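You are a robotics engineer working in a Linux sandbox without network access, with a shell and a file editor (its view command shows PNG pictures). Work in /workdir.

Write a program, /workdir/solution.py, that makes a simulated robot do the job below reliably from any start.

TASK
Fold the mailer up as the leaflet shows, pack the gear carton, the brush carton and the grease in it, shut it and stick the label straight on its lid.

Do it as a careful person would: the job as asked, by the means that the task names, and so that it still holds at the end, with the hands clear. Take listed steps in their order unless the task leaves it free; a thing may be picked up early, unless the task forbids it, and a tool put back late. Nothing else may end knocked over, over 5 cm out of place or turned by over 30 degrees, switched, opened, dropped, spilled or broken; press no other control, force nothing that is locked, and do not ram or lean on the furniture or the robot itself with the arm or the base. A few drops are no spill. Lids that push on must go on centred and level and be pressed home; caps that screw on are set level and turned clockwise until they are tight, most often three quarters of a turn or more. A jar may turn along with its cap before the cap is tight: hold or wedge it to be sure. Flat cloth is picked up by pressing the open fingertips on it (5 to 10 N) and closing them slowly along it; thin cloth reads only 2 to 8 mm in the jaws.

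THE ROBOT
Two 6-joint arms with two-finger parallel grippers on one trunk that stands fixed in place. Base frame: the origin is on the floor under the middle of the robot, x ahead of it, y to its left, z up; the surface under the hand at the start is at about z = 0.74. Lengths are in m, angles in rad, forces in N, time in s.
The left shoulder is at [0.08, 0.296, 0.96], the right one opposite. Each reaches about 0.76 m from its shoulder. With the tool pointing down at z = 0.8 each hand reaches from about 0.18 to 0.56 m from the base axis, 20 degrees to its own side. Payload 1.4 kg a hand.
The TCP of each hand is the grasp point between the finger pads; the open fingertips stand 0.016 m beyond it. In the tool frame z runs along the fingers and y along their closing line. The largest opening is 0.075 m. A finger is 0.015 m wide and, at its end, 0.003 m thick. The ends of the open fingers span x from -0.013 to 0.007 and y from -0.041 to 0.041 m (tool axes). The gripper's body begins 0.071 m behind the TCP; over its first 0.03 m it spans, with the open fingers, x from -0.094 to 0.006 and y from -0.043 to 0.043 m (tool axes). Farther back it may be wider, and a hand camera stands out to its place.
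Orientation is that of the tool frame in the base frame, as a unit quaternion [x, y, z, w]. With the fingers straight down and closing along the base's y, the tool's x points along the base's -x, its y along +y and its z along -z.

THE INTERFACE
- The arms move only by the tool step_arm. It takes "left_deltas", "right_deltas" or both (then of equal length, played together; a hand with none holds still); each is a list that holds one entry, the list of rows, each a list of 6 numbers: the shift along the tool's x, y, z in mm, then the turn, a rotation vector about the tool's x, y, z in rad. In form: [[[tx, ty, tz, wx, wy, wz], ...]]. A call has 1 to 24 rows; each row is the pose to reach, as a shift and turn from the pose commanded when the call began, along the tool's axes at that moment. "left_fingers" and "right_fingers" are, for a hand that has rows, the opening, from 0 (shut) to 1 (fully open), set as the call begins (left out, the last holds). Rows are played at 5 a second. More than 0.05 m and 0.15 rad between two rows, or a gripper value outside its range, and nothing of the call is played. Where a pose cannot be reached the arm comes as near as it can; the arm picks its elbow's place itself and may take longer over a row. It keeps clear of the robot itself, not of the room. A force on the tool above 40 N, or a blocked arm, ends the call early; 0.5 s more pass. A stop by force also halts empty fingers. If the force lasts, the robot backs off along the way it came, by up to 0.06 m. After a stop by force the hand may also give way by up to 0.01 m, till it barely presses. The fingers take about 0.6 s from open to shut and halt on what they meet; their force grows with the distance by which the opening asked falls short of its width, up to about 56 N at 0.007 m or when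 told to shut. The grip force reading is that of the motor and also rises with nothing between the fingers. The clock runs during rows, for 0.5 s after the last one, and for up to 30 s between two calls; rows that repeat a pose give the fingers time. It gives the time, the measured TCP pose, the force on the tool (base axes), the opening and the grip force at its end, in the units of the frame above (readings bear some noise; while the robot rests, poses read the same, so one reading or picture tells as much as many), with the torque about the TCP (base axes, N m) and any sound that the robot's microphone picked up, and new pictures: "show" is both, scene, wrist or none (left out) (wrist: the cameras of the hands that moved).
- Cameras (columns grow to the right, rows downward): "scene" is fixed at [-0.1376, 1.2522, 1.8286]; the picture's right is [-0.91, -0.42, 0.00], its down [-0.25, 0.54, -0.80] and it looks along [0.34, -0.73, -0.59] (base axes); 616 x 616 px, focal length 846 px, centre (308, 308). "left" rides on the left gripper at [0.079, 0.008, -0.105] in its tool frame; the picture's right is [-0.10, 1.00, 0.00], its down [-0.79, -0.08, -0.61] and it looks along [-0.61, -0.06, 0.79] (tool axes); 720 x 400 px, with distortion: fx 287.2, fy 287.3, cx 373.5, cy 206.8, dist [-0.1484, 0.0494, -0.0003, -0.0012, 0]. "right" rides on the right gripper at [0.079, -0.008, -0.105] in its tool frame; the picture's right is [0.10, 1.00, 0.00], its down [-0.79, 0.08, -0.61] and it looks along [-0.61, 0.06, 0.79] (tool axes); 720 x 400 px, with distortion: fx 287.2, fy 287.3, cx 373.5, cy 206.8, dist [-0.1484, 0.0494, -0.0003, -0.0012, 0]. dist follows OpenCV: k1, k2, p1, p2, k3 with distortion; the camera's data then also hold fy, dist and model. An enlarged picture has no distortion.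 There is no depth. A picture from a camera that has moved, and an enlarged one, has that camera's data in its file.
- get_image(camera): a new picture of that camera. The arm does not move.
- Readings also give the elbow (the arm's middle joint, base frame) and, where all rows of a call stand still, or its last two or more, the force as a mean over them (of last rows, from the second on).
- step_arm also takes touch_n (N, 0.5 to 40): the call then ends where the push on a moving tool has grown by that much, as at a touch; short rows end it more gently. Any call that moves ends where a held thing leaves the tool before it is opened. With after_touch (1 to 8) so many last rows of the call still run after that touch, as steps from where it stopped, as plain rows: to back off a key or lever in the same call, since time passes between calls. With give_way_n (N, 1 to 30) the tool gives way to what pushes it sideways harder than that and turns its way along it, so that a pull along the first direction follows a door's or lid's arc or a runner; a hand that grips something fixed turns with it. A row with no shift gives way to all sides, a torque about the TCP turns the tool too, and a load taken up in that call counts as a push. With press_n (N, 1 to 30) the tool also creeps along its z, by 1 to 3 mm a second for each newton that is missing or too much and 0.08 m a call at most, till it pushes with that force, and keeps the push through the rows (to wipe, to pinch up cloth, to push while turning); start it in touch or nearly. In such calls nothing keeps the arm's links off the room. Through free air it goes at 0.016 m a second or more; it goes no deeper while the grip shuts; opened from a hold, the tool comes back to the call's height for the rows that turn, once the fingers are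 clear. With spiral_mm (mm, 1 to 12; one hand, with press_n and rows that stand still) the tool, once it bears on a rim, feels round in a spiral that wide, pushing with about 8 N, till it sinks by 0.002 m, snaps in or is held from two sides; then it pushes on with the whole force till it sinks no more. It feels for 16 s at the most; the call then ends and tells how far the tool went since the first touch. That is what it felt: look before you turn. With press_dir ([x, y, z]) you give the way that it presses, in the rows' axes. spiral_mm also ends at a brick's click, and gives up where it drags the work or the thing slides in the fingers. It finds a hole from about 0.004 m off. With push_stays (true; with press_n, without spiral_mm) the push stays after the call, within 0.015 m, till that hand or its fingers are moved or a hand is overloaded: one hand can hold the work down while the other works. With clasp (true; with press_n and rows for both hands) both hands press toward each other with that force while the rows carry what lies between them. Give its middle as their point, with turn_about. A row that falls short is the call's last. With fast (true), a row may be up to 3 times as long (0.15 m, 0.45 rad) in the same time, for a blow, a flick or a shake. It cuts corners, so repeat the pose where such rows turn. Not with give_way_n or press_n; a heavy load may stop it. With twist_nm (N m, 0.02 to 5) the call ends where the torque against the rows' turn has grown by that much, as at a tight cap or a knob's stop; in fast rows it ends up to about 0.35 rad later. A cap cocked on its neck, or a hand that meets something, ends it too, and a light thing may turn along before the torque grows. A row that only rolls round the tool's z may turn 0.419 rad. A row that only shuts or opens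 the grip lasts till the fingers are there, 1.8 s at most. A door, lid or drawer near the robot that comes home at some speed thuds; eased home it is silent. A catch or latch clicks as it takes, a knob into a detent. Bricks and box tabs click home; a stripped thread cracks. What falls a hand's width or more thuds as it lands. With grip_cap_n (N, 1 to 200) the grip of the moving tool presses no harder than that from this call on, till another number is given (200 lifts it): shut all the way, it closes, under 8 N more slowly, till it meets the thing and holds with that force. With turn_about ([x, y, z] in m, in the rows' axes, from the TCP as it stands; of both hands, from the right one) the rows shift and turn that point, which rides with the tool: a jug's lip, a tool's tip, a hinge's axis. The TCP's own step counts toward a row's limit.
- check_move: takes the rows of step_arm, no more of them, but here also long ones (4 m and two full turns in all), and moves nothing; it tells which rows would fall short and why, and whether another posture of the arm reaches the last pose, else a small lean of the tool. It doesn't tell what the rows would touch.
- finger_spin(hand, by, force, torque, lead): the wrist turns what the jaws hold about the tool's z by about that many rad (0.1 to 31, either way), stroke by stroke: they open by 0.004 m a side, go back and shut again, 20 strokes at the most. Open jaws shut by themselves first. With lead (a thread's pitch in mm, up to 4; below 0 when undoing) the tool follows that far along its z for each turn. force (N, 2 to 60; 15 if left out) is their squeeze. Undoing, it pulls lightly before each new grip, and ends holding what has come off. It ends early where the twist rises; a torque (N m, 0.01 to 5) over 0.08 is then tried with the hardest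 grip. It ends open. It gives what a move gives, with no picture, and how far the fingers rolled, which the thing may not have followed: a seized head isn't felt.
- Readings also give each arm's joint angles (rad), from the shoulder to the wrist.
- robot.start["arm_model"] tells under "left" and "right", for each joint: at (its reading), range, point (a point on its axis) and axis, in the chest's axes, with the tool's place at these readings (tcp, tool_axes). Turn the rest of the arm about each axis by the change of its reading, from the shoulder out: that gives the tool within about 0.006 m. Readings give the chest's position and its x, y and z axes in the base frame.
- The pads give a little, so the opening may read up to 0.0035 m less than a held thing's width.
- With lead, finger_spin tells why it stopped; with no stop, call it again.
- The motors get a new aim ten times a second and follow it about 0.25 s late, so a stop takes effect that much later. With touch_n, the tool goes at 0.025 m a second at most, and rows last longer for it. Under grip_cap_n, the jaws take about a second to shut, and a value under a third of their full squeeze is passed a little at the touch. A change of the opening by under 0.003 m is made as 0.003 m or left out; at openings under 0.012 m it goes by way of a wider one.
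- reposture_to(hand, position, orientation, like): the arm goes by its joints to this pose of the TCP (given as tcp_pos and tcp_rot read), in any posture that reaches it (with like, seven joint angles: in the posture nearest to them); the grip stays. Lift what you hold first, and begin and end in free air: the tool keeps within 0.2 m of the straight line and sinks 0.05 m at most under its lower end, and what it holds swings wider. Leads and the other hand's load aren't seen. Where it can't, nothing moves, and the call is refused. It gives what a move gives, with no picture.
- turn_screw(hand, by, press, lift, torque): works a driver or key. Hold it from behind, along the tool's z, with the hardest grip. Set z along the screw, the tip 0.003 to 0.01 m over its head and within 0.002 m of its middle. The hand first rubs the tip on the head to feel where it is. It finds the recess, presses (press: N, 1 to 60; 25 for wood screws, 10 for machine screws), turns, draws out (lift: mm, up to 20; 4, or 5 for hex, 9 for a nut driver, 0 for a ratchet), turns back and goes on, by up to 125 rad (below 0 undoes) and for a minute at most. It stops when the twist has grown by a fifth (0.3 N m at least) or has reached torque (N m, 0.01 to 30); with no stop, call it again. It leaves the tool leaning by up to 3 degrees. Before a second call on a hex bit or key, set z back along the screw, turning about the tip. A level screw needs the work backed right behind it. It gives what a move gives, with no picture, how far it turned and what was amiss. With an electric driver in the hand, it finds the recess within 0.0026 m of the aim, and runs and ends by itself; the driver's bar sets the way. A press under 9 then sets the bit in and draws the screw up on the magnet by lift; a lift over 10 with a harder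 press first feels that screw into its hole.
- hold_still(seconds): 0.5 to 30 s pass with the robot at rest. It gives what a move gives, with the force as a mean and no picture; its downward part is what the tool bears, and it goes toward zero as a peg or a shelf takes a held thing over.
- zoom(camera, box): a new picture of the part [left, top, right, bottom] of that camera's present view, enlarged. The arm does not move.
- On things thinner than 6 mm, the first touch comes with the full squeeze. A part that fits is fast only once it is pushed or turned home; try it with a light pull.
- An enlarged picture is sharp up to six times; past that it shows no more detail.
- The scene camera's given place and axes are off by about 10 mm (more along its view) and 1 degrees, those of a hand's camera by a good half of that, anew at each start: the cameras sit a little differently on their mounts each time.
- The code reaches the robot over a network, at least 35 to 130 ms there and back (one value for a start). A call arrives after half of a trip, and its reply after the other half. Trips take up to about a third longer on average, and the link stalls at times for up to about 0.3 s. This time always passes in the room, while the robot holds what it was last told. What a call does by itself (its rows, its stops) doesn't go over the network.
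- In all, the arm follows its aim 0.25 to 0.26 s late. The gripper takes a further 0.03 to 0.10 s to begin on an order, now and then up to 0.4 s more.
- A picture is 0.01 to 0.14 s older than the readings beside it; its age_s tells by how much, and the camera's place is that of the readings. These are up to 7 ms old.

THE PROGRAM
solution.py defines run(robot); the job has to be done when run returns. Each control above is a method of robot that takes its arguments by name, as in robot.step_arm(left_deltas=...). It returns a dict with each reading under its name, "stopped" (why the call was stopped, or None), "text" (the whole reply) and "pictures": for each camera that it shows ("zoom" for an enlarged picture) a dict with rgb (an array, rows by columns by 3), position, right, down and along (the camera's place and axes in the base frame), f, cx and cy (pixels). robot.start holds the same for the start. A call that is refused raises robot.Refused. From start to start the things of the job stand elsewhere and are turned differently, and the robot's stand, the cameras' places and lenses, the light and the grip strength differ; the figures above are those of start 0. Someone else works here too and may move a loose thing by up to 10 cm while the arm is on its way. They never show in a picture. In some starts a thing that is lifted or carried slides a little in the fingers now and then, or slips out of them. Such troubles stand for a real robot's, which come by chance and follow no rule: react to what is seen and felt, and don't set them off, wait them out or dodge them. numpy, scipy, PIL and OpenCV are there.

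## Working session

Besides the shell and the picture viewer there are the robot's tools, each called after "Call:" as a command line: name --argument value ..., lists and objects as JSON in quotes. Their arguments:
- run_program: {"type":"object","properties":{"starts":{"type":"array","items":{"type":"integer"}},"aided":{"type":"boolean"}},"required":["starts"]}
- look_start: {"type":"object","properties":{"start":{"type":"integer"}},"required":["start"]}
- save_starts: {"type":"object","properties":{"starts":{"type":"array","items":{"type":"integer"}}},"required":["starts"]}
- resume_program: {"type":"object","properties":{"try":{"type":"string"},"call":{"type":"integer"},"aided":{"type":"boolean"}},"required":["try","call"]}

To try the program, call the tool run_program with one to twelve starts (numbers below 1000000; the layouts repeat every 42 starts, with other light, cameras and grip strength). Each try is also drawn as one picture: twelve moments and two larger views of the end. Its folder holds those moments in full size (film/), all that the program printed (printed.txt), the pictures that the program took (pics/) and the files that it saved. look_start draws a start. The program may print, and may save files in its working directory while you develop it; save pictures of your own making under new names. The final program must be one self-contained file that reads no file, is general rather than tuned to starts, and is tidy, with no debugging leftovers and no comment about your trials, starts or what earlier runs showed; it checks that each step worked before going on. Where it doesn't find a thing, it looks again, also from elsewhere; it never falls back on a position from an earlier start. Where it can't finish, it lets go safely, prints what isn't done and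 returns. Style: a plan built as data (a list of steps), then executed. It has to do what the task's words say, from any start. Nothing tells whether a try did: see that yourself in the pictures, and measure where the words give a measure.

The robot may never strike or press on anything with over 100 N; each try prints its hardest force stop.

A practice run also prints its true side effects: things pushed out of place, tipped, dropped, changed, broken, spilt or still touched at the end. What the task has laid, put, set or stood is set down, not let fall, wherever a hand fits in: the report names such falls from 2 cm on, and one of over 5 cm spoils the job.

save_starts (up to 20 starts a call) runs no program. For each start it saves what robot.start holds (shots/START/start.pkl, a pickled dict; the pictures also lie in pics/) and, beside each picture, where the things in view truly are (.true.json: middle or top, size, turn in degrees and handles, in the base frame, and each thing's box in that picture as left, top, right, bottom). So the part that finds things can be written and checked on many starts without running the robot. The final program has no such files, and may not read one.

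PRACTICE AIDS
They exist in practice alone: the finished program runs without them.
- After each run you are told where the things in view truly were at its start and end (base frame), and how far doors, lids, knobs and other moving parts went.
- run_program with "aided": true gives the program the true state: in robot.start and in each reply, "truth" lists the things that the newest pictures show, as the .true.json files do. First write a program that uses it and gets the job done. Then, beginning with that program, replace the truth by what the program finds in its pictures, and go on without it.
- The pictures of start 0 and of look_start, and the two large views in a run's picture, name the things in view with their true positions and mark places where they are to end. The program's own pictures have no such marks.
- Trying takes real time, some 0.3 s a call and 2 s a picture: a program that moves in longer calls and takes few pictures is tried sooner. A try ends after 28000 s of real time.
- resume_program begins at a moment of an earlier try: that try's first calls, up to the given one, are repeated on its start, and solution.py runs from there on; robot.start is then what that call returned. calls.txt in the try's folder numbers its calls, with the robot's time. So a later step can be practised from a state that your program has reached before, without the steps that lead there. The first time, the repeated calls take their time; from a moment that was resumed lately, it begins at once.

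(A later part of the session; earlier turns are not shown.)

```bash
cd /workdir; cat src/g_moves.py
```

```text
# ---------------------------------------------------------------- folding the walls

def over_finger(under, away, then):
    """The holder lifts its end of the blank, a finger goes under it, and the floor is pressed on the bench again."""
    grip, lean = BRIDGES[0].tip, hinge(np.array([-0.215, 0, 0]), [0, 1, 0], -5.7 * DEG)
    brace = then[1] * [-1, -1, 0]
    return [Move({WORKER: [raised(away, 80), raised(away, 25)]}, fingers={WORKER: 0.0}), Move({HOLDER: grip}, rest=0),
            Move({HOLDER: lean @ grip}, 0.005, lean=lean, span=Bridge.span),
            Move({WORKER: [away, under]}, 0.007),
            Move({HOLDER: [(grip, brace), (grip, brace + press(11))], WORKER: then}, 0.004, lean=np.eye(4))]


def lift_front_moves(angles, peak=78):
    """The finger wedges the wall up by its edge; twice, since a fresh crease is stiff."""
    contact = ("front", (62, -104), (62, -113), {0: (90, 25, -38)})
    path = arc(angles, "front", contact, 28, peak, 3.0, 2.0)
    back = slack(arc(angles, "front", contact, peak - 6, spring_back(peak) - 15))
    under = shifted(path[0][0], 0, -7, 0)
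    away = shifted(under, 0, -22, 0)
    lift = over_finger(under, away, path[0])
    return lift + [Move({WORKER: path[1:]}, 0.006, card={"front": 40}, dwell=1), Move({WORKER: back + [away]}, 0.01)] \
        + lift[1:] + [Move({WORKER: path[1:]}, 0.006, card={"front": peak}, dwell=1),
                      Move({WORKER: back + [shifted(back[-1], 0, -15, 50)]}, 0.012, card={"front": spring_back(peak)})]


def front_moves(angles, peak=148):
    """The finger's flank pushes the wall's edge until the wall is steep, then the fingertips press it down."""
    contact = ("front", (45, -104), (45, -113), {30: (90, 30, -22), 100: (90, 30, -5)})
    path = arc(angles, "front", contact, angles["front"], peak, 2.6, 3.0)
    first = shifted(path[0][0], 0, -8, -2)
    back = slack(arc(angles, "front", contact, peak - 6, spring_back(peak) - 15))
    return [Move({WORKER: [raised(first, 70), raised(first, 8), first]}, fingers={WORKER: 0.0}),
            Move({WORKER: [path[0][0]] + path[:2]}, 0.005), Move({WORKER: path[2:4]}, 0.006),
            Move({WORKER: path[4:8]}, 0.006, card={"front": 85}),
            Move({WORKER: path[8:]}, 0.007, card={"front": peak}, exact=True, dwell=3),
            Move({WORKER: back + [raised(back[-1], 50)]}, 0.015, card={"front": spring_back(peak)})]


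BACK_STANCES = {27: (0, 10, 55), 90: (30, 10, 30), 150: (50, 0, 20)}
TUCK_CONTACT = ("tuck", (55, 242), (77, 242), BACK_STANCES)


def lifting_tuck(angles, last, x=55, inward=0.7):
    """Path that swings the back wall up by the tuck flap, with a push that keeps the finger under the flap.
    The steeper the flap, the lower the fingertips aim, so that its round corner stays above them."""
    path = []
    for back in np.linspace(angles["back"], last, int(np.ceil((last - angles["back"]) / 8)) + 1):
        y = np.interp(back, (27, 60), (241, 228))
        path += arc({**angles, "lid": 9}, "back", ("tuck", (x, y), (77, y), BACK_STANCES), back, back, 1.2)
    return [(tip, push + [-inward, 0, 0]) for tip, push in path]


def lift_back_moves(angles, peak=65):
    under = hand_at(62, 242, 6, BACK_STANCES[27])
    back = slack(arc(angles, "back", TUCK_CONTACT, peak, spring_back(peak) - 14))
    return over_finger(under, shifted(under, 38, 0, 0), (under, np.array([-0.7, 0, 0.5]))) \
        + [Move({WORKER: lifting_tuck({**angles, "back": 4}, peak)}, 0.014, card={"back": peak}, dwell=1),
           Move({WORKER: back + [shifted(back[-1], 50, 0, 15)]}, 0.025, card={"back": spring_back(peak)})]


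def back_moves(angles, peak=150):
    """The finger lifts the tuck flap from its side, slides down the lid and presses the wall."""
    now, stances = angles["back"], BACK_STANCES
    wall = ("back", (50, 102), (50, 102), stances)
    first = arc(angles, "back", TUCK_CONTACT, now - 7, now - 7)[0][0]
    away = shifted(first, 62, 0, 3)
    rise = lifting_tuck({**angles, "back": min(now, 55)}, 90, 36, 0.5)
    over = [arc({**angles, "lid": 3}, "back", ("lid", (50, y), (82, 222), stances), angle, angle, force)[0]
            for y, angle, force in ((185, 112, 1.0), (170, 124, 1.1), (145, 130, 1.4), (120, 133, 2.0))]
    over += arc(angles, "back", wall, 135, 135, 3.0) + arc(angles, "back", wall, peak, peak, 14)
    back = slack(arc(angles, "back", wall, peak - 6, 125))
    back += slack(arc(angles, "back", ("lid", (50, 185), (82, 222), stances), 112, spring_back(peak) - 15))
    return [Move({WORKER: [raised(away, 60), away, first]}, fingers={WORKER: 0.0}),
            Move({WORKER: rise[:3]}, 0.012), Move({WORKER: rise[3:5]}, 0.012), Move({WORKER: rise[5:]}, 0.016, card={"back": 92}),
            Move({WORKER: over[:-1]}, 0.014, card={"back": 140}),
            Move({WORKER: over[-1]}, 0.014, card={"back": peak}, dwell=3),
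            Move({WORKER: back}, 0.02, card={"back": spring_back(peak)}, rest=0),
            Move({WORKER: shifted(back[-1], 60, 0, 20)}, 0.02)]


def ear_moves(angles, end, peak=161):
    """Push an ear round from its outer face, far enough for it to spring back to square."""
    ear, sign = f"right {end} ear", 1 if end == "back" else -1
    stances = {0: (0, 30, 40), 70: (0, 32, 30), 120: (0, 45, 30)} if end == "back" else {0: (100, 45, 0)}
    contact = (ear, (133, 78 * sign), (133, 92 * sign), stances)
    path = arc(angles, ear, contact, angles[ear], peak, 1.0)
    back = slack(arc(angles, ear, contact, peak - 8, 135 if end == "back" else spring_back(peak) - 25))
    first = shifted(path[0][0], 0, 9 * sign, 0)
    if end == "back":
        way_in = [shifted(first, 60, -25, 70), shifted(first, 45, 0, 25), shifted(first, 25, 0, 3)]
    else:
        way_in = [raised(first, 70)]
    return [Move({WORKER: way_in + [first]}, 0.02, fingers={WORKER: 0.0}),
            Move({WORKER: path}, 0.008, card={ear: peak}, exact=True, dwell=2),
            Move({WORKER: back + [raised(back[-1], 55)]}, 0.012,
                 card={"right front ear": angles["right front ear"], ear: spring_back(peak)})]


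def square_back_moves(angles, peak=93):
    """Folding the ears leaves the back wall leaning; a push on the lid's wing stands it up again."""
    contact = ("right wing", (115, 178), (130, 178), {0: (10, 25, 48)})
    path = arc({**angles, "lid": 6, "right wing": 6}, "back", contact, angles["back"], peak, 0.8)
    first = slack(arc(angles, "back", contact, angles["back"] - 8, angles["back"] - 8))[0]
    last = slack(arc(angles, "back", contact, 76, 76))[0]
    return [Move({WORKER: [shifted(first, 60, -50, 30), shifted(first, 45, 0, 15), first]}, fingers={WORKER: 0.0}),
            Move({WORKER: path}, 0.014, card={"back": peak}, exact=True),
            Move({WORKER: [last, shifted(last, 50, 0, 15)]}, 0.012, card={"back": 87})]


SIDE_CONTACT = ("right inner", (190, -10), (212, -10), {15: (0, 25, 40), 50: (0, 30, 42), 90: (0, 38, 22)})
ROLLED = {"right outer": 90, "right top": 82, "right inner": 98}
LOCKED = {**ROLLED, "right front ear": 90, "right back ear": 90}


def raise_side_moves(angles):
    """The holder tips the box back so that a finger gets under the side flap's end and swings it upright."""
    grip, give = WALL_PINCH.tip, 0 if angles["left inner"] > 45 else 12
    tipped = [tilted(HALF_DEPTH, -24 * share) @ hinge(np.array([0, -HALF_DEPTH * MM, 0]), [1, 0, 0], give * share * DEG) @ grip
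              for share in (0, 0.5, 1)]
    path = arc(angles, "right outer", SIDE_CONTACT, 14, 97, 0.9, 0.4)
    back = slack(arc(angles, "right outer", SIDE_CONTACT, 85, 35))
    under = hand_at(198, -26, 7, (0, 25, 42))
    away = shifted(under, 36, 0, 0)
    return [Move({WORKER: [raised(away, 100), raised(away, 50)]}, fingers={WORKER: 0.0}),
            Move({HOLDER: tipped}, 0.006, lean=tilted(HALF_DEPTH, -24)),
            Move({WORKER: [away, under]}, 0.01),
            Move({HOLDER: [tipped[2], tipped[1], raised(grip, 2)], WORKER: [under, raised(under, 5), path[0]]}, 0.005,
                 card={"right outer": 14}, lean=np.eye(4)),
            Move({HOLDER: (grip, press(8))}),
            Move({WORKER: path}, 0.014, card={"right outer": 97}, dwell=2),
            Move({WORKER: back + [shifted(back[-1], 15, 0, 60)]}, 0.025, card={"right outer": 50})]


def astride(width, roll=0):
    return hand_at(96.5 - width / 2, -6, 20, (0, 38, roll), (3, 0))


def rolled(roll):
    top = min(0.7 * roll, 88)
    return {"right outer": 91, "right top": top, "right inner": roll - top}


def rolling(roll, width=52, reach=191):
    """One open fingertip on the inner wall, which is rolled over by so many degrees."""
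    frame = panel_frames(rolled(roll))["right inner"]
    x, _, z = apply(frame, np.array([reach, 0, -1.4]) * MM) / MM + [0, 0, 1.4]
    tip = hand_at(x + np.interp(roll, (60, 110), (2.5, 0)), -6, z, (0, 38, np.interp(roll, (0, 70), (22, 0))), (3, width / 2))
    return tip, np.interp(roll, (0, 40), (1, 2.2)) * frame[:3, 2] if roll < 125 else press(2.5)


def roll_flap_moves(angles):
    """One finger stands the side flap up and rolls its inner wall over."""
    roll = angles["right top"] + angles["right inner"]
    if roll < 30:
        rise = arc({**angles, **rolled(0)}, "right outer", SIDE_CONTACT, min(angles["right outer"], 55) - 7, 91, 0.8)
    else:
        rise = arc(angles, "right outer", SIDE_CONTACT[:3] + ({0: (0, 38, 10)},), min(angles["right outer"], 80) - 7, 91, 0.8)
    rise = [(tip @ pose([0, -0.026, 0]), push) for tip, push in rise]
    first, rolls = rise[0][0], np.linspace(10 if roll < 30 else roll, 100, 10)
    return [Move({WORKER: [shifted(first, 45, 0, 45), shifted(first, 25, 0, 15), first]}, fingers={WORKER: 0.052}, grip_cap_n=200),
            Move({WORKER: rise}, 0.014, card={"right outer": 91})] \
        + [Move({WORKER: [rolling(roll) for roll in part]}, 0.007, card=rolled(part[-1])) for part in (rolls[:5], rolls[5:])]


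def catch_roll_moves(angles):
    """A rolled wall that has sprung open is stood up from outside, with the other finger beyond its edge."""
    def outside(outer):
        x, _, z = apply(panel_frames({"right outer": outer})["right outer"], np.array([142, 0, -1.4]) * MM) / MM
        return hand_at(x + 8 * np.cos(outer * DEG), -6, z, (0, 38, 0), (3, -37))

    now = min(angles["right outer"], 90)
    first = shifted(outside(now), 4, 0, 0)
    return [Move({WORKER: [raised(first, 60), first]}, 0.012, {WORKER: 0.074}, grip_cap_n=200),
            Move({WORKER: [(outside(outer), np.array([-1.2, 0, 0])) for outer in np.linspace(now, 91, 5)]}, 0.006, card=rolled(117)),
            Move({WORKER: shifted(outside(91), 7, 0, 0)}, 0.003, {WORKER: 0.06})]


def lock_side_moves(angles):
    """The fingers shut gently on the rolled wall, so that its tabs drop into their slots."""
    roll, grip = angles["right top"] + angles["right inner"], astride(12)
    if angles["right outer"] > 75 and roll > 110:
        moves = [Move({WORKER: [raised(grip, 95), raised(grip, 50)]}, fingers={WORKER: 0.036}, grip_cap_n=200),
                 Move({WORKER: grip}, 0.008)]
    else:
        moves = roll_flap_moves(angles) if roll < 95 else catch_roll_moves(angles)
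        moves += [Move({WORKER: rolling(*stage)}, 0.005, {WORKER: stage[1] * MM})
                  for stage in ((120, 48, 195), (138, 42, 200), (152, 36, 206))]
        moves += [Move({WORKER: (astride(27), press(1))}, 0.003, {WORKER: 0.027})]
    return moves + [Move({WORKER: (astride(23), press(1))}, 0.003, {WORKER: 0.023}),
                    Move({WORKER: (astride(19), press(1))}, 0.003, {WORKER: 0.019}, ROLLED, clicks=2),
                    Move({WORKER: astride(14)}, 0.003, {WORKER: 0.014}, clicks=2),
                    Move({WORKER: (grip, press(2))}, fingers={WORKER: 0.0}, clicks=2, grip_cap_n=20, rest=4)] \
        + [Move({WORKER: (astride(12, -roll), press(4))}, 0.004, clicks=2) for roll in (4, 8, 12, 16)] \
        + [Move({WORKER: grip}, 0.01, {WORKER: 0.024}, grip_cap_n=200, rest=2),
           Move({WORKER: [raised(grip, 54), raised(grip, 80)]}, 0.015)]


def click_side_moves():
    """A press on the top of the rolled wall drives its tabs home."""
    top = hand_at(87.5, 0, 62, (0, 38, 0), CORNER)
    return [Move({WORKER: [raised(top, 45), raised(top, 8)]}, 0.012, {WORKER: 0.003}, exact=True, rest=3),
            Move({WORKER: top}, 0.003)] \
        + [Move({WORKER: (top, press(force))}, 0.005, clicks=2, rest=2) for force in (5, 9)] \
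        + [Move({WORKER: [raised(top, 4), raised(top, 50)]}, 0.02)]


# ---------------------------------------------------------------- packing

def opening_for(width):
    return min(width + 0.032, 0.075)


def hover_move(grasp, width):
    return Move({WORKER: raised(grasp, 70)}, fingers={WORKER: opening_for(width)}, grip_cap_n=200, rest=2)


def pick_moves(grasp, width):
    return [Move({WORKER: raised(grasp, 35)}, rest=0), Move({WORKER: grasp}, 0.008),
            Move({WORKER: grasp}, fingers={WORKER: 0.0}, span=(width - 0.007, width + 0.003), grip_cap_n=18, rest=6),
            Move({WORKER: [raised(grasp, 15), raised(grasp, 35)]}, 0.015, span=(width - 0.007, width + 0.003), carrying=True)]


def put_moves(grasp, width, rise):
    return [Move({WORKER: [raised(grasp, rise), raised(grasp, 15)]}, 0.02, carrying=True),
            Move({WORKER: (grasp, press(1))}, 0.004, carrying=True),
            Move({WORKER: grasp}, fingers={WORKER: width + 0.008}, grip_cap_n=200, rest=2),
            Move({WORKER: [raised(grasp, 25), raised(grasp, max(rise, 60))]}, 0.015)]


# ---------------------------------------------------------------- wings, tuck flap and lid

def wing_moves(angles, peak=152):
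    """Push a wing round from behind, far enough for it to spring back to about square."""
    wing = "right wing"
    contact = (wing, (121, 181), (130, 181), {0: (90, 45, 0), 90: (75, 45, -12), 150: (55, 50, -15)})
    path = arc(angles, wing, contact, angles[wing], peak, 1.8)
    back = slack(arc(angles, wing, contact, peak - 8, spring_back(peak) - 25))
    first = shifted(path[0][0], 0, 10, 0)
    return [Move({WORKER: [shifted(first, 60, -30, 20), shifted(first, 45, 0, 10), first]}, 0.02, {WORKER: 0.0}),
            Move({WORKER: path}, 0.008, card={wing: peak}, exact=True, dwell=2),
            Move({WORKER: back + [shifted(back[-1], 50, -20, 20)]}, 0.012, card={wing: spring_back(peak)})]


def bend_tuck_moves(angles, peak=74):
    rest = spring_back(peak)
    return [Move({HOLDER: [(TUCK_PINCH.bent(bend), press(3)) for bend in np.linspace(0, peak, 9)]}, 0.012,
                 card={"tuck": peak}, dwell=2),
            Move({HOLDER: [TUCK_PINCH.bent(bend) for bend in np.linspace(peak, rest, 5)]}, 0.012, card={"tuck": rest})]


def on_tuck(angles, lid, tuck, force=0.0):
    """The worker's fingertips on the tuck flap's face; the push has a part toward the crease, to hold the lid up."""
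    frame = panel_frames({**angles, "lid": lid, "tuck": tuck})["tuck"]
    tip = behind(frame, "tuck", (0, 255), (0, 275), (75, 50, -15))
    return tip, force * (frame[:3, 2] - frame[:3, 1] * max(0.0, np.cos(tuck * DEG)))


def lower_lid_moves(angles):
    """Swing the lid down far enough for it to spring back to half open."""
    now = angles["tuck"]
    first = on_tuck(angles, angles["lid"] - 4, now)[0]
    down = [on_tuck(angles, lid, now + lid / 6, 0.3 + lid / 110) for lid in np.linspace(angles["lid"], 76, 9)]
    up = [on_tuck(angles, lid, now)[0] for lid in (66, 55, 42, 34)]
    return [Move({WORKER: [shifted(first, 110, 0, 25), shifted(first, 30, 0, 20), first]}, 0.02, {WORKER: 0.0}),
            Move({WORKER: down}, 0.014, card={"lid": 76}, dwell=1),
            Move({WORKER: up + [shifted(up[-1], 20, -45, 0)]}, 0.014, card={"lid": 41})]


def curl_tuck_moves(angles, peak=136):
    """The shut fingers' flaring flank pushes the tuck flap's edge toward the lid's hinge, which bends the flap under."""
    def on_edge(lid, tuck, roll, force=0.0):
        _, y, z = apply(panel_frames({**angles, "lid": lid, "tuck": tuck})["tuck"], [0, 0.2755, 0]) / MM
        return hand_at(-14, y - 12 + roll / 2, z - 22, (90, 40, -roll)), force * unit(np.array([0, HALF_DEPTH - y, WALL - z]))

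    path = [on_edge(*stage) for stage in np.linspace((angles["lid"], angles["tuck"], 6, 0.8), (40, 110, 6, 2.8), 9)]
    deep = [on_edge(*stage) for stage in np.linspace((39, 118, 9, 2.9), (33, peak, 19, 3.2), 4)]
    back = slack([on_edge(*stage) for stage in ((36, 120, 10), (38, 100, 6), (38, spring_back(peak) - 8, 6))])
    first = shifted(path[0][0], 0, -12, 8)
    return [Move({WORKER: [raised(first, 40), first]}, 0.015, {WORKER: 0.0}),
            Move(BACKSTOP.bracing(path[:5]), 0.005), Move(BACKSTOP.bracing(path[5:]), 0.005, card={"tuck": 110}),
            Move(BACKSTOP.bracing(deep), 0.005, card={"lid": 33, "tuck": peak}, dwell=1),
            Move(BACKSTOP.bracing(back + [shifted(back[-1], 0, -12, 0), shifted(back[-1], 0, -12, 55)]), 0.01,
                 card={"lid": 38, "tuck": spring_back(peak)})]


def tuck_in_moves(angles, peak=117):
    """One fingertip on the flap's face takes the lid down and curls the flap; the other then sinks the lid,
    so that the flap goes in behind the front wall."""
    def leading(y, z, width=54, roll=18):
        return hand_at(12, y, z, (88, 40, -roll), (CORNER[0], width / 2))

    def curling(lid, tuck, force=0.0, down=0.0):
        face = panel_frames({**angles, "lid": lid, "tuck": tuck})["tuck"]
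        _, y, z = apply(face, [0, 0.265, -CARD / 2]) / MM
        return leading(y, z + 1.4), force * face[:3, 2] + press(down)

    lid, now = angles["lid"], angles["tuck"]
    low, first = min(lid + 16, 58), curling(lid - 4, now)[0]
    dip = [curling(*stage) for stage in ((lid, now, 0.3), ((lid + low) / 2, now + 2, 1.0), (low, now + 12, 1.7))]
    curl = [curling(*stage) for stage in np.linspace((low, now + 24, 2.1, 0.4), (55, peak, 2.4, 1.4), 3)]
    moves = [Move({WORKER: [shifted(first, 0, -10, 20), first]}, 0.012, {WORKER: 0.054}),
             Move(BACKSTOP.bracing(dip), 0.005),
             Move(BACKSTOP.bracing(curl), 0.005, card={"lid": 55, "tuck": peak}, firm=True)]
    for y, z, width, roll, forth, down in ((-44, 70, 53, 17, 1.6, 3), (-47, 64, 51, 15, 1.0, 4.2), (-55, 63, 48, 12, 0.4, 4.2)):
        last = leading(y + 0.6 * (peak - 117), z, width, roll), np.array([0, forth, -down])
        moves.append(Move(BACKSTOP.bracing(last), 0.003, {WORKER: width * MM}, firm=True))
    last = leading(-70, 60, 48, 10)
    return moves + [Move(BACKSTOP.bracing((last, press(3))), 0.003, card={"lid": 78, "tuck": 94}),
                    Move({WORKER: [last, raised(last, 20), shifted(last, 0, -10, 60)]}, 0.008)]


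def press_lid_moves(angles):
    contact = ("lid", (0, 208), (0, 208), {0: (60, 35, -10)})
    path = arc({**angles, "tuck": 95}, "lid", contact, angles["lid"] - 6, 90, 2.0)
    return [Move({WORKER: [shifted(path[0][0], 0, -45, 15), raised(path[0][0], 15)]}, 0.02, {WORKER: 0.0}),
            Move({WORKER: path}, 0.005, card={"lid": 91, "tuck": 88}), Move({WORKER: (path[-1][0], press(5))}, 0.005, dwell=2),
            Move({WORKER: [path[-1][0], raised(path[-1][0], 40)]}, 0.008)]


# ---------------------------------------------------------------- the label
# Label frame: origin in the middle of the end that stands out over the feeder, y along the label, z up.

LABEL_WIDTH, LABEL_LENGTH = 0.056, 0.080
LID_TOP = pose([0, 0, 57.2 * MM], turn([2.2 * DEG, 0, 0]))
LABEL_MIDDLE = 20.7


def label_pinch(reach, rise, slope, skew):
    """Fingertip pose in the label frame: so far in from the end and so high (mm), pointing down the slope."""
    return pose(np.array([0, reach, rise]) * MM, hand_axes(90, skew, slope - 90))


def take_label_moves(slope, skew):
    pinch = label_pinch(15, 2, slope, skew)
    away = shifted(pinch, 0, -30, 0)
    return [Move({WORKER: [raised(away, 30), away]}, fingers={WORKER: 0.024}, grip_cap_n=200),
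            Move({WORKER: pinch}, 0.005),
            Move({WORKER: pinch}, fingers={WORKER: 0.0}, rest=5),
            Move({WORKER: shifted(pinch, 0, 0, 15)}, 0.003),
            Move({WORKER: shifted(pinch, 0, 10, 40)}, 0.004),
            Move({WORKER: shifted(pinch, 0, 10, 85)}, 0.005)]


def lay_label_moves(place, skew, free=69.0, slope=48):
    """Set the label's far end down, lower the rest about it and draw the lower finger out from under it."""
    def holding(angle, *shift):
        at = label_pinch(80 - free * np.cos(angle * DEG) + (slope - angle) / 40, free * np.sin(angle * DEG), slope - 3, skew)
        return place @ (shifted(at @ pose([0, -0.005, 0]), *shift) if shift else at)

    touch = holding(slope + 2)
    return [Move({WORKER: [raised(touch, 30), raised(touch, 10)]}, 0.02, carrying=True),
            Move({WORKER: [holding(angle) for angle in np.linspace(slope + 2, 5, 7)]}, 0.003, carrying=True),
            Move({WORKER: holding(5, 0, 0, 0)}, fingers={WORKER: 0.01}, rest=2),
            Move({WORKER: holding(5, 0, -12, -1)}, 0.002), Move({WORKER: holding(5, 0, -30, 0)}, 0.003),
            Move({WORKER: holding(5, 0, -35, 50)}, 0.02)]


def smooth_label_moves(place):
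    """Dab the label down from its far end to its near end."""
    tips = [pose(apply(place, [0, y * MM, 0])) @ hand_at(0, 0, 1.4, (0, 15, 0), CORNER) for y in (72, 56, 40, 24, 7)]
    moves = [Move({WORKER: raised(tips[0], 40)}, fingers={WORKER: 0.028})]
    for tip in tips:
        moves += [Move({WORKER: raised(tip, 10)}, 0.02, rest=0), Move({WORKER: [tip, (tip, press(4))]}, 0.005),
                  Move({WORKER: [tip, raised(tip, 10)]}, 0.01, rest=0)]
    return moves + [Move({WORKER: raised(tips[-1], 50)})]
```

```bash
cd /workdir; cat src/d_arm.py src/e_body.py
```

```text
# ---------------------------------------------------------------- the arms and their errors
# The motors' readings miss the real hand by millimetres and degrees. Each arm gets a model of that:
# joint offsets, sag, small shifts of each joint's axis and of the camera, fitted to pictures of the blank.

TIP = pose([-0.001, 0, 0.016])
DEG = np.pi / 180
ERROR_MEAN = np.r_[np.zeros(6), np.array([0, 0.03, 0.015, 0.28, 0.46, 0]) * DEG,
                   0, 0, -0.002, 0, -0.85 * DEG, 0, np.zeros(36)]
ERROR_SPREAD = np.r_[0.01, 0.01, 0.012, 0.06, 0.035, 0.045, np.array([1e-3, 0.02, 0.02, 0.06, 0.08, 1e-3]) * DEG,
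                     0.014, 0.005, 0.003, 0.004, 0.005, 0.01,
                     np.ravel([[shift * MM] * 3 + [6e-4] * 3 for shift in (0.3, 1.8, 2.2, 0.5, 0.6)]),
                     [0.0045] * 3, [0.004] * 3]
PLAY = np.array([0, 0, 0, 0.1, 0.07, 0]) * DEG
STIFFNESS = np.array([80.0, 80, 80, 10, 10, 10])
FRICTION = np.array([0.13, 0.23, 0.18, 0.1, 0.25, 0.18]) * DEG
NO_PUSH = np.zeros(3)


class Failed(Exception):
    """A step did not work out."""


class Arm:
    def __init__(self, name, start):
        self.name = name
        self.side = 1 if name == "left" else -1
        chest = pose(start["chest position"], turn(rotvec(np.array(start["chest axes"]).T)))
        self.chain = Chain(start["arm_model"][name], chest)
        self.real = Chain(start["arm_model"][name], chest)
        self.linkage = Linkage(self.chain)
        self.take_reading(start)
        self.mount = inverse(self.read) @ View(start["pictures"][name]).frame
        self.set_errors(ERROR_MEAN.copy())
        self.resync()

    def take_reading(self, reply):
        rotation = Rotation.from_quat(reply[self.name + "_tcp_rot"]).as_matrix()
        self.read = pose(reply[self.name + "_tcp_pos"], rotation)
        self.q = self.chain.solve(self.read, np.array(reply[self.name + "_joint angles"])[self.chain.used])[0]
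        self.width = reply[self.name + "_gripper_width"]

    def resync(self):
        """Take the present pose for the commanded one."""
        self.q_command, self.lead = self.q, np.zeros(6)
        self.orders = self.read, self.q, self.q, self.lead, self.tip, NO_PUSH

    @property
    def orders(self):
        return self.command, self.q_command, self.q_aim, self.lead, self.aim, self.push

    @orders.setter
    def orders(self, orders):
        self.command, self.q_command, self.q_aim, self.lead, self.aim, self.push = orders

    def set_errors(self, errors):
        self.errors = errors
        frame = np.eye(4)
        for k, (point, axis) in enumerate(zip(self.chain.point, self.chain.axis)):
            frame = frame @ pose(point) @ nudge(errors[12 + 6 * k:18 + 6 * k]) @ pose(-point)
            self.real.point[k], self.real.axis[k] = apply(frame, point), frame[:3, :3] @ axis
            if k == 0:
                self.linkage.stray = frame
            frame = frame @ hinge(point, axis, errors[k])
        self.real.tool = frame @ self.chain.tool @ TIP
        self.camera = inverse(TIP) @ self.mount @ nudge(errors[-6:])

    def weight_torques(self, q):
        tool, points, axes = self.chain.forward(q)
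        centres = [(points[k] + points[k + 1]) / 2 for k in (1, 2, 3)] + [points[5], apply(tool, [-0.04, 0, -0.1])]
        torques = np.zeros(6)
        for k, (centre, mass) in enumerate(zip(centres, (1.2, 1.0, 0.45, 0.4, 0.7)), 2):
            lever = centre - points[:k]
            torques[:k] -= 9.81 * mass * (axes[:k, 0] * lever[:, 1] - axes[:k, 1] * lever[:, 0])
        return torques

    def sag(self, q):
        torques = self.weight_torques(q)
        return self.errors[6:12] * torques + PLAY * np.tanh(torques / 0.05)

    def tip_at(self, q):
        """Real pose of the fingertips' middle for these joint readings."""
        return self.real.forward(q + self.sag(q))[0]

    @property
    def strain(self):
        """The joints' torques against what the hand touches."""
        return STIFFNESS * (self.q_command - self.lead - self.q)

    @property
    def tip(self):
        return self.tip_at(self.q - self.errors[6:12] * self.strain)

    @property
    def posture(self):
        """The real joint angles."""
        return self.q + self.errors[:6] + self.sag(self.q)

    def levers(self, q):
        """Joint torques for each newton at the fingertips."""
        tool, points, axes = self.chain.forward(q)
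        return np.cross(axes, apply(tool, TIP[:3, 3]) - points)

    @property
    def force(self):
        """The force with which the fingertips push, from the joints' give."""
        weights = 1 / (STIFFNESS * FRICTION.clip(0.2 * DEG))
        return np.linalg.lstsq(self.levers(self.q) * weights[:, None], self.strain * weights, rcond=None)[0]

    def joints_for(self, tip, near):
        """Joint readings that bring the real fingertips to this pose, and their margin to the joints' ends."""
        q, margin = self.real.solve(tip, near)
        return q - self.sag(q), margin

    def order(self, q, push):
        """The next orders, the tool pose to command first, leading the joints by their friction and by their give under the push."""
        self.lead = np.clip(self.lead + 2 * (q - self.q_aim), -FRICTION, FRICTION)
        self.q_aim, self.aim, self.push = q, self.tip_at(q), push
        self.q_command = q + self.lead + (1 / STIFFNESS + self.errors[6:12]) * (self.levers(q) @ push)
        self.command = self.chain.forward(self.q_command)[0]
        return self.orders

    def camera_model(self, q):
        """The real camera pose, with its derivatives (in its own axes) by the errors and by the joints."""
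        tip, points, axes = self.real.forward(q + self.sag(q))
        frame = tip @ self.camera
        back, lever = frame[:3, :3].T, frame[:3, 3] - points
        joints = np.vstack([back @ np.cross(axes, lever).T, back @ axes.T])
        columns = [joints, joints * self.weight_torques(q)]
        link = np.eye(3)
        for k in range(6):
            columns.append(np.block([[back @ link, back @ np.cross(link.T, lever[k]).T],
                                     [np.zeros((3, 3)), back @ link]]))
            link = turn(axes[k] * (q[k] - self.chain.at[k] + self.errors[k])) @ link
        return frame, np.hstack(columns + [np.eye(6)]), joints


class Survey:
    """Fits both arms' errors, the scene camera's pose and the blank's places to all sightings of the flat blank."""

    def __init__(self, arms, scene_frame):
        self.arms, self.given = arms, scene_frame
        self.scene_error = np.zeros(6)
        self.places, self.sightings = [], []

    @property
    def scene(self):
        return self.given @ nudge(self.scene_error)

    def blank(self, index=-1):
        return flat_pose(*self.places[index], BENCH + CARD / 2)

    def new_place(self, frame):
        self.places.append(np.r_[frame[:2, 3], heading(frame)])

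    def add(self, camera, in_box, covariance):
        q = self.arms[camera].q.copy() if camera in HANDS else None
        self.sightings.append((camera, q, len(self.places) - 1, in_box, covariance))

    def solve(self, rounds=3):
        n = len(ERROR_MEAN)
        slots = {"left": slice(0, n), "right": slice(n, 2 * n), "scene": slice(2 * n, 2 * n + 6)}
        spread = np.r_[ERROR_SPREAD, ERROR_SPREAD, [0.01] * 3, [0.012] * 3, np.ones(3 * len(self.places))]
        for _ in range(rounds):
            x = np.r_[self.arms["left"].errors, self.arms["right"].errors, self.scene_error, np.ravel(self.places)]
            normal = np.diag(spread ** -2)
            pull = normal @ (np.r_[ERROR_MEAN, ERROR_MEAN, np.zeros(6), np.ravel(self.places)] - x)
            for camera, q, place, in_box, covariance in self.sightings:
                jacobian = np.zeros((6, len(x)))
                noise = covariance + np.diag([3e-4] * 3 + [6e-4] * 3) ** 2
                if camera == "scene":
                    frame, jacobian[:, slots[camera]] = self.scene, np.eye(6)
                else:
                    frame, jacobian[:, slots[camera]], joints = self.arms[camera].camera_model(q)
                    noise = noise + (joints * (np.array([1.6, 0.4, 0.1, 0.7, 0.4, 0.3]) * 1e-3) ** 2) @ joints.T
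                blank, back = self.blank(place), frame[:3, :3].T
                first = 2 * n + 6 + 3 * place
                jacobian[:3, first:first + 2] = -back[:, :2]
                jacobian[:, first + 2] = -np.r_[back @ np.cross(UP, frame[:3, 3] - blank[:3, 3]), back @ UP]
                error = twist(inverse(frame) @ blank @ in_box)
                weight = np.linalg.inv(noise)
                if len(self.sightings) > 8 and np.linalg.norm(error[:3]) < 0.015:
                    weight /= 1 + error @ weight @ error / 40
                normal += jacobian.T @ weight @ jacobian
                pull += jacobian.T @ weight @ error
            x += np.linalg.solve(normal, pull)
            for name in HANDS:
                self.arms[name].set_errors(x[slots[name]])
            self.scene_error, self.places = x[slots["scene"]], list(x[2 * n + 6:].reshape(-1, 3))
        self.covariance = np.linalg.inv(normal)
        for arm in self.arms.values():
            arm.aim = arm.tip_at(arm.q_aim)


def tool_axes(facing, lean=0.0, towards=0.0):
    """Fingers down with the camera looking to the heading facing, then the tips leant out to a heading (degrees)."""
    upright = turn(UP * facing * DEG) @ np.diag([-1.0, 1.0, -1.0])
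    return turn(np.array([np.sin(towards * DEG), -np.cos(towards * DEG), 0]) * lean * DEG) @ upright


def waypoints(path):
    """A path as a list of (pose, push)."""
    return [point if isinstance(point, tuple) else (point, NO_PUSH)
            for point in (path if isinstance(path, list) else [path])]


class Rig:
    """The robot, driven by real fingertip poses."""

    def __init__(self, robot):
        self.robot = robot
        self.arms = {name: Arm(name, robot.start) for name in HANDS}
        self.reply, self.clicks = robot.start, 0

    def note(self, reply):
        self.reply = reply
        self.clicks += reply["text"].count("click")
        for arm in self.arms.values():
            arm.take_reading(reply)
        return reply

    def look(self, camera):
        return View(self.robot.get_image(camera=camera)["pictures"][camera])

    def zoom(self, camera, box):
        return View(self.robot.zoom(camera=camera, box=[int(v) for v in box])["pictures"]["zoom"])

    def rows(self, paths, pace):
        """Each hand's joints and push, row by row, with a pause at sharp corners, which the arms would cut."""
        paths = {name: waypoints(path) for name, path in paths.items()}
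        last = {name: (self.arms[name].aim, self.arms[name].push) for name in paths}
        joints = {name: self.arms[name].q_aim for name in paths}
        rows, speeds = [], {name: np.zeros(3) for name in paths}
        for k in range(max(len(path) for path in paths.values())):
            goal = {name: path[min(k, len(path) - 1)] for name, path in paths.items()}
            count = 1
            for name in paths:
                step = twist(inverse(last[name][0]) @ goal[name][0])
                needs = (np.linalg.norm(step[:3]) / pace, np.linalg.norm(step[3:]) / min(0.11, 10 * pace),
                         np.linalg.norm(goal[name][1] - last[name][1]) / 2.5)
                count = max(count, int(np.ceil(max(needs) - 0.05)))
            before, speeds = speeds, {name: (goal[name][0] - last[name][0])[:3, 3] / count for name in paths}
            if any(np.linalg.norm(old) > 0.011 and old @ new < 0.7 * np.linalg.norm(old) * np.linalg.norm(new)
                   for old, new in zip(before.values(), speeds.values())):
                rows.append(rows[-1])
            for share in np.arange(1, count + 1) / count:
                row = {}
                for name in paths:
                    (a, push_a), (b, push_b) = last[name], goal[name]
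                    joints[name], margin = self.arms[name].joints_for(blend(a, b, share), joints[name])
                    if margin < 0.03:
                        raise Failed(f"the {name} hand can't reach {np.round(b[:3, 3], 3)}")
                    row[name] = joints[name], push_a + share * (push_b - push_a)
                rows.append(row)
            last = goal
        return rows

    def move(self, paths, pace=0.03, fingers=None, rest=1, carrying=False, **options):
        """Follow lists of fingertip poses, each with a push if need be, at pace metres a row.
        Card that brushes both fingers passes for a held thing; unless carrying, its leaving stops nothing."""
        rows, brushes = self.rows(paths, pace), 4
        rows += [rows[-1]] * rest
        for name, width in (fingers or {}).items():
            options[name + "_fingers"] = float(np.clip(width / 0.075, 0, 1))
        while rows:
            size = int(np.ceil(len(rows) / np.ceil(len(rows) / 24)))
            orders = {name: [self.arms[name].orders] + [self.arms[name].order(*row[name]) for row in rows[:size]] for name in paths}
            for name, (first, *others) in orders.items():
                deltas = [twist(inverse(first[0]) @ order[0]) for order in others]
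                options[name + "_deltas"] = [np.round(np.array(deltas) / [MM, MM, MM, 1, 1, 1], 5).tolist()]
            reply = self.note(self.robot.step_arm(**options))
            stop, short = reply["stopped"], dict(re.findall(r"(\w+) hand out of reach.*?row (\d+)", reply["text"]))
            if short and not stop:
                for name in paths:
                    self.arms[name].orders = orders[name][min(map(int, short.values())) - (name in short)]
                if any(np.abs(self.arms[name].q_aim - q).max() > 0.02 for name, (q, _) in rows[-1].items()):
                    raise Failed(f"the {min(short)} hand fell short of its path")
                break
            if stop:
                idle = {name: (arm.aim, arm.push) for name, arm in self.arms.items() if name not in paths}
                for arm in self.arms.values():
                    arm.resync()
                row = re.search(r"row (\d+)", stop)
                if carrying or not row or "left the tool" not in stop or not brushes:
                    raise Failed(stop)
                size, brushes = max(int(row.group(1)) - 1, 0), brushes - 1
                goal = {name: (self.arms[name].tip_at(q), push) for name, (q, push) in rows[size].items()}
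                self.move({**goal, **idle}, 0.02, rest=0)
            rows = rows[size:]
        return reply

    def wait(self, seconds):
        self.note(self.robot.hold_still(seconds=seconds))

    def settle(self, name, target, push):
        """Bring a hand onto the target in spite of the joints' friction: along its push, if it has one."""
        arm = self.arms[name]
        for _ in range(3):
            miss = (target - arm.tip)[:3, 3]
            if push.any():
                miss = unit(push) * np.clip(miss @ unit(push), -0.006, 0.006)
            if np.linalg.norm(miss) < 0.8 * MM:
                break
            self.move({name: (pose(arm.aim[:3, 3] + miss, target[:3, :3]), push)}, 0.007)


# ---------------------------------------------------------------- the arms' bulk, for many postures at once
# Link axes are those of the level posture: x along the link, y to the left, z up. Balls are (x, y, z, radius) in mm.

LEVEL = np.array([0, 0, np.pi / 2, 0, np.pi / 2, 0])
LEAST_ELBOW = 0.55
LEVEL_TOOL = np.array([[0.0, 0, 1], [0, 1, 0], [-1, 0, 0]])
FOREARM = np.array([(0, y, 0, 42) for y in (-12, 12)] + [(x, 0, 60, 42) for x in (30, 80, 130)]
                   + [(175, 0, 60, 40), (210, 0, 60, 36)] + [(245, y, 60, 35) for y in (-12, 12)]) * MM
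WRIST = np.array([(35, 0, 40, 28), (74, 0, 50, 31), (74, 0, 75, 31), (74, 0, 0, 33)]) * MM
PALM = np.array([(-44, 0, z, 32) for z in (-130, -157)]
                + [(x, y, -100, 17) for x in (-82, -56, -30, -4) for y in (-31, 0, 31)]
                + [(82, 0, -122, 22), (20, 0, -133, 10), (45, 0, -133, 10)]) * MM
FINGER = np.array([(0, 0, -4, 4), (-10, 0, -14, 5), (3, 0, -14, 5), (-26, 2, -30, 7), (-12, 2, -30, 7), (2, 2, -30, 7),
                   (-42, 5, -48, 10), (-20, 5, -48, 10), (0, 5, -48, 10),
                   (-82, 10, -72, 14), (-56, 10, -70, 14), (-30, 10, -70, 14), (-4, 10, -70, 14)]) * MM
UPPER_ARM = np.array([(0, 0, z, 40) for z in np.linspace(-40, 220, 6)]) * MM
ARM_BALLS = len(FOREARM) + len(WRIST)


def turns(axis, angles):
    """Rotation matrices about one of the three axes."""
    out = np.zeros(np.shape(angles) + (3, 3))
    i, j = (axis + 1) % 3, (axis + 2) % 3
    out[..., axis, axis] = 1
    out[..., i, i] = out[..., j, j] = np.cos(angles)
    out[..., j, i] = np.sin(angles)
    out[..., i, j] = -out[..., j, i]
    return out


def flat_poses(places):
    """Box frames on the bench from rows of x, y and heading."""
    places = np.asarray(places, float)
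    out = np.zeros(places.shape[:-1] + (4, 4))
    out[..., :3, :3], out[..., :2, 3], out[..., 2:, 3] = turns(2, places[..., 2]), places[..., :2], (BENCH + CARD / 2, 1)
    return out


def hand_balls(width):
    finger = FINGER + [0, width / 2, 0, 0]
    return np.vstack([PALM, finger, finger * [1, -1, 1, 1]])


def placed(balls, origin, axes):
    """Balls of a link in the base frame, for many poses of the link."""
    out = np.empty((len(origin), len(balls), 4), np.float32)
    out[..., :3], out[..., 3] = balls[:, :3] @ axes.swapaxes(1, 2) + origin[:, None], balls[:, 3]
    return out


class Linkage:
    """An arm's kinematics in closed form. Places in the arm's upright plane are complex: out + i up.
    Stray is how far the arm as a whole stands off its place."""
    stray = np.eye(4)

    def __init__(self, chain):
        tool, points, axes = chain.forward(LEVEL)
        self.signs = np.round([axes[0, 2], 1, 1, 1, axes[4, 2], axes[5, 0]])
        self.foot, self.low, self.high = points[0, :2], chain.low.copy(), chain.high
        self.low[2] = LEAST_ELBOW
        plane = points[:, 0] - self.foot[0] + 1j * points[:, 2]
        self.shoulder, self.upper, self.fore = plane[1], plane[2] - plane[1], plane[3] - plane[2]
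        self.neck = plane[4].real - plane[3].real
        self.wrist = apply(inverse(tool @ TIP), [points[4, 0], points[5, 1], points[5, 2]])

    def joints(self, tips):
        """Joint angles for fingertip poses; nan where they are too far."""
        tips = inverse(self.stray) @ tips
        wrist = tips[:, :3, :3] @ self.wrist + tips[:, :3, 3]
        out = wrist[:, :2] - self.foot
        swing = np.arctan2(out[:, 1], out[:, 0])
        rest = turns(2, -swing) @ tips[:, :3, :3] @ LEVEL_TOOL.T
        dip = wrap(np.arctan2(-rest[:, 2, 0], rest[:, 0, 0]) - 1) + 1
        goal = np.hypot(*out.T) + 1j * wrist[:, 2] - self.neck * np.exp(-1j * dip) - self.shoulder
        cosine = (abs(goal) ** 2 - abs(self.upper) ** 2 - abs(self.fore) ** 2) / (2 * abs(self.upper * self.fore))
        elbow = np.arccos(np.where(abs(cosine) < 0.96, cosine, np.nan)) + np.angle(self.fore / self.upper)
        lift = np.angle(self.upper + self.fore * np.exp(-1j * elbow)) - np.angle(goal)
        return LEVEL + self.signs * np.c_[swing, lift, elbow, dip - lift - elbow, np.arcsin(rest[:, 1, 0].clip(-1, 1)),
                                          np.arctan2(-rest[:, 1, 2], rest[:, 1, 1])]

    def links(self, q):
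        """Origins and axes of the upper arm, forearm, wrist and fingertips."""
        swing, lift, elbow, bend, tilt, roll = ((q - LEVEL) * self.signs).T
        plane = turns(2, swing)
        dips = np.cumsum([lift, elbow, bend], 0)
        steps = [self.shoulder + 0 * lift] + [link * np.exp(-1j * dip) for link, dip in zip((self.upper, self.fore, self.neck), dips)]
        origins = [plane[:, :, 0] * at.real[:, None] + np.c_[np.tile(self.foot, (len(q), 1)), at.imag]
                   for at in np.cumsum(steps, 0)]
        axes = [plane @ turns(1, dip) for dip in dips]
        axes.append(axes[2] @ turns(2, tilt) @ turns(0, roll) @ LEVEL_TOOL)
        origins[3] = origins[3] - axes[3] @ self.wrist
        return [(apply(self.stray, origin), self.stray[:3, :3] @ rotation) for origin, rotation in zip(origins, axes)]

    def tips(self, q):
        out = np.tile(np.eye(4), (len(q), 1, 1))
        out[:, :3, 3], out[:, :3, :3] = self.links(q)[3]
        return out

    def balls(self, q, hand, whole=False):
        """The arm with this hand as balls in the base frame: forearm and wrist first."""
        upper, fore, wrist, tip = self.links(q)
        parts = [placed(FOREARM, *fore), placed(WRIST, *wrist), placed(hand, *tip)]
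        return np.concatenate(parts + ([placed(UPPER_ARM, *upper)] if whole else []), 1)

    def leeway(self, q):
        return np.nan_to_num(np.minimum(q - self.low, self.high - q).min(-1), nan=-1.0)


class Block:
    """A box-shaped obstacle."""

    def __init__(self, frame, low, high):
        self.frame, self.half = frame @ pose((np.array(low) + high) / 2), (np.array(high) - low) / 2

    @property
    def top(self):
        return self.frame[2, 3] + np.abs(self.frame[2, :3]) @ self.half

    def distances(self, points):
        """Signed distances of points, given as three rows."""
        back = inverse(self.frame).astype(np.float32)
        out = np.abs(back[:3, :3] @ points + back[:3, 3:]) - self.half.astype(np.float32)[:, None]
        inside = np.minimum(out.max(0), 0)
        np.maximum(out, 0, out=out)
        return np.sqrt(np.einsum("ij,ij->j", out, out)) + inside


def least_gaps(blocks, balls):
    """For each set of balls, the least gap to these blocks."""
    points = np.ascontiguousarray(balls[..., :3].reshape(-1, 3).T, np.float32)
    least = np.ones(points.shape[1], np.float32)
    for block in blocks:
        np.minimum(least, block.distances(points), out=least)
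    return (least.reshape(balls.shape[:2]) - balls[..., 3]).min(1)


def ball_gaps(a, b):
    """For each pair of sets of balls, the least gap between them."""
    squares = (a[..., :3] ** 2).sum(-1)[:, :, None] + (b[..., :3] ** 2).sum(-1)[:, None] - 2 * a[..., :3] @ b[..., :3].swapaxes(1, 2)
    return (np.sqrt(np.abs(squares)) - a[:, :, None, 3] - b[:, None, :, 3]).min((1, 2))


def balls_hide(balls, eyes, points):
    """For each eye with its set of balls, which points lie behind a ball."""
    rays, centres = points - eyes[:, None], balls[..., :3] - eyes[:, None]
    lengths = (rays ** 2).sum(-1)[..., None]
    along = rays @ centres.swapaxes(1, 2)
    share = (along / lengths).clip(0, 1)
    return ((centres ** 2).sum(-1)[:, None] - 2 * share * along + share ** 2 * lengths < balls[:, None, :, 3] ** 2).any(-1)


TRUNK = [Block(np.eye(4), (-0.1, -0.43, 0.795), (0.17, 0.43, 0.853)),
         Block(np.eye(4), (-0.09, -0.05, 0.85), (0.03, 0.05, 1.8)),
         Block(np.eye(4), (0.0, 0.245, 0.85), (0.125, 0.355, 1.02)),
         Block(np.eye(4), (0.0, -0.355, 0.85), (0.125, -0.245, 1.02))]
```

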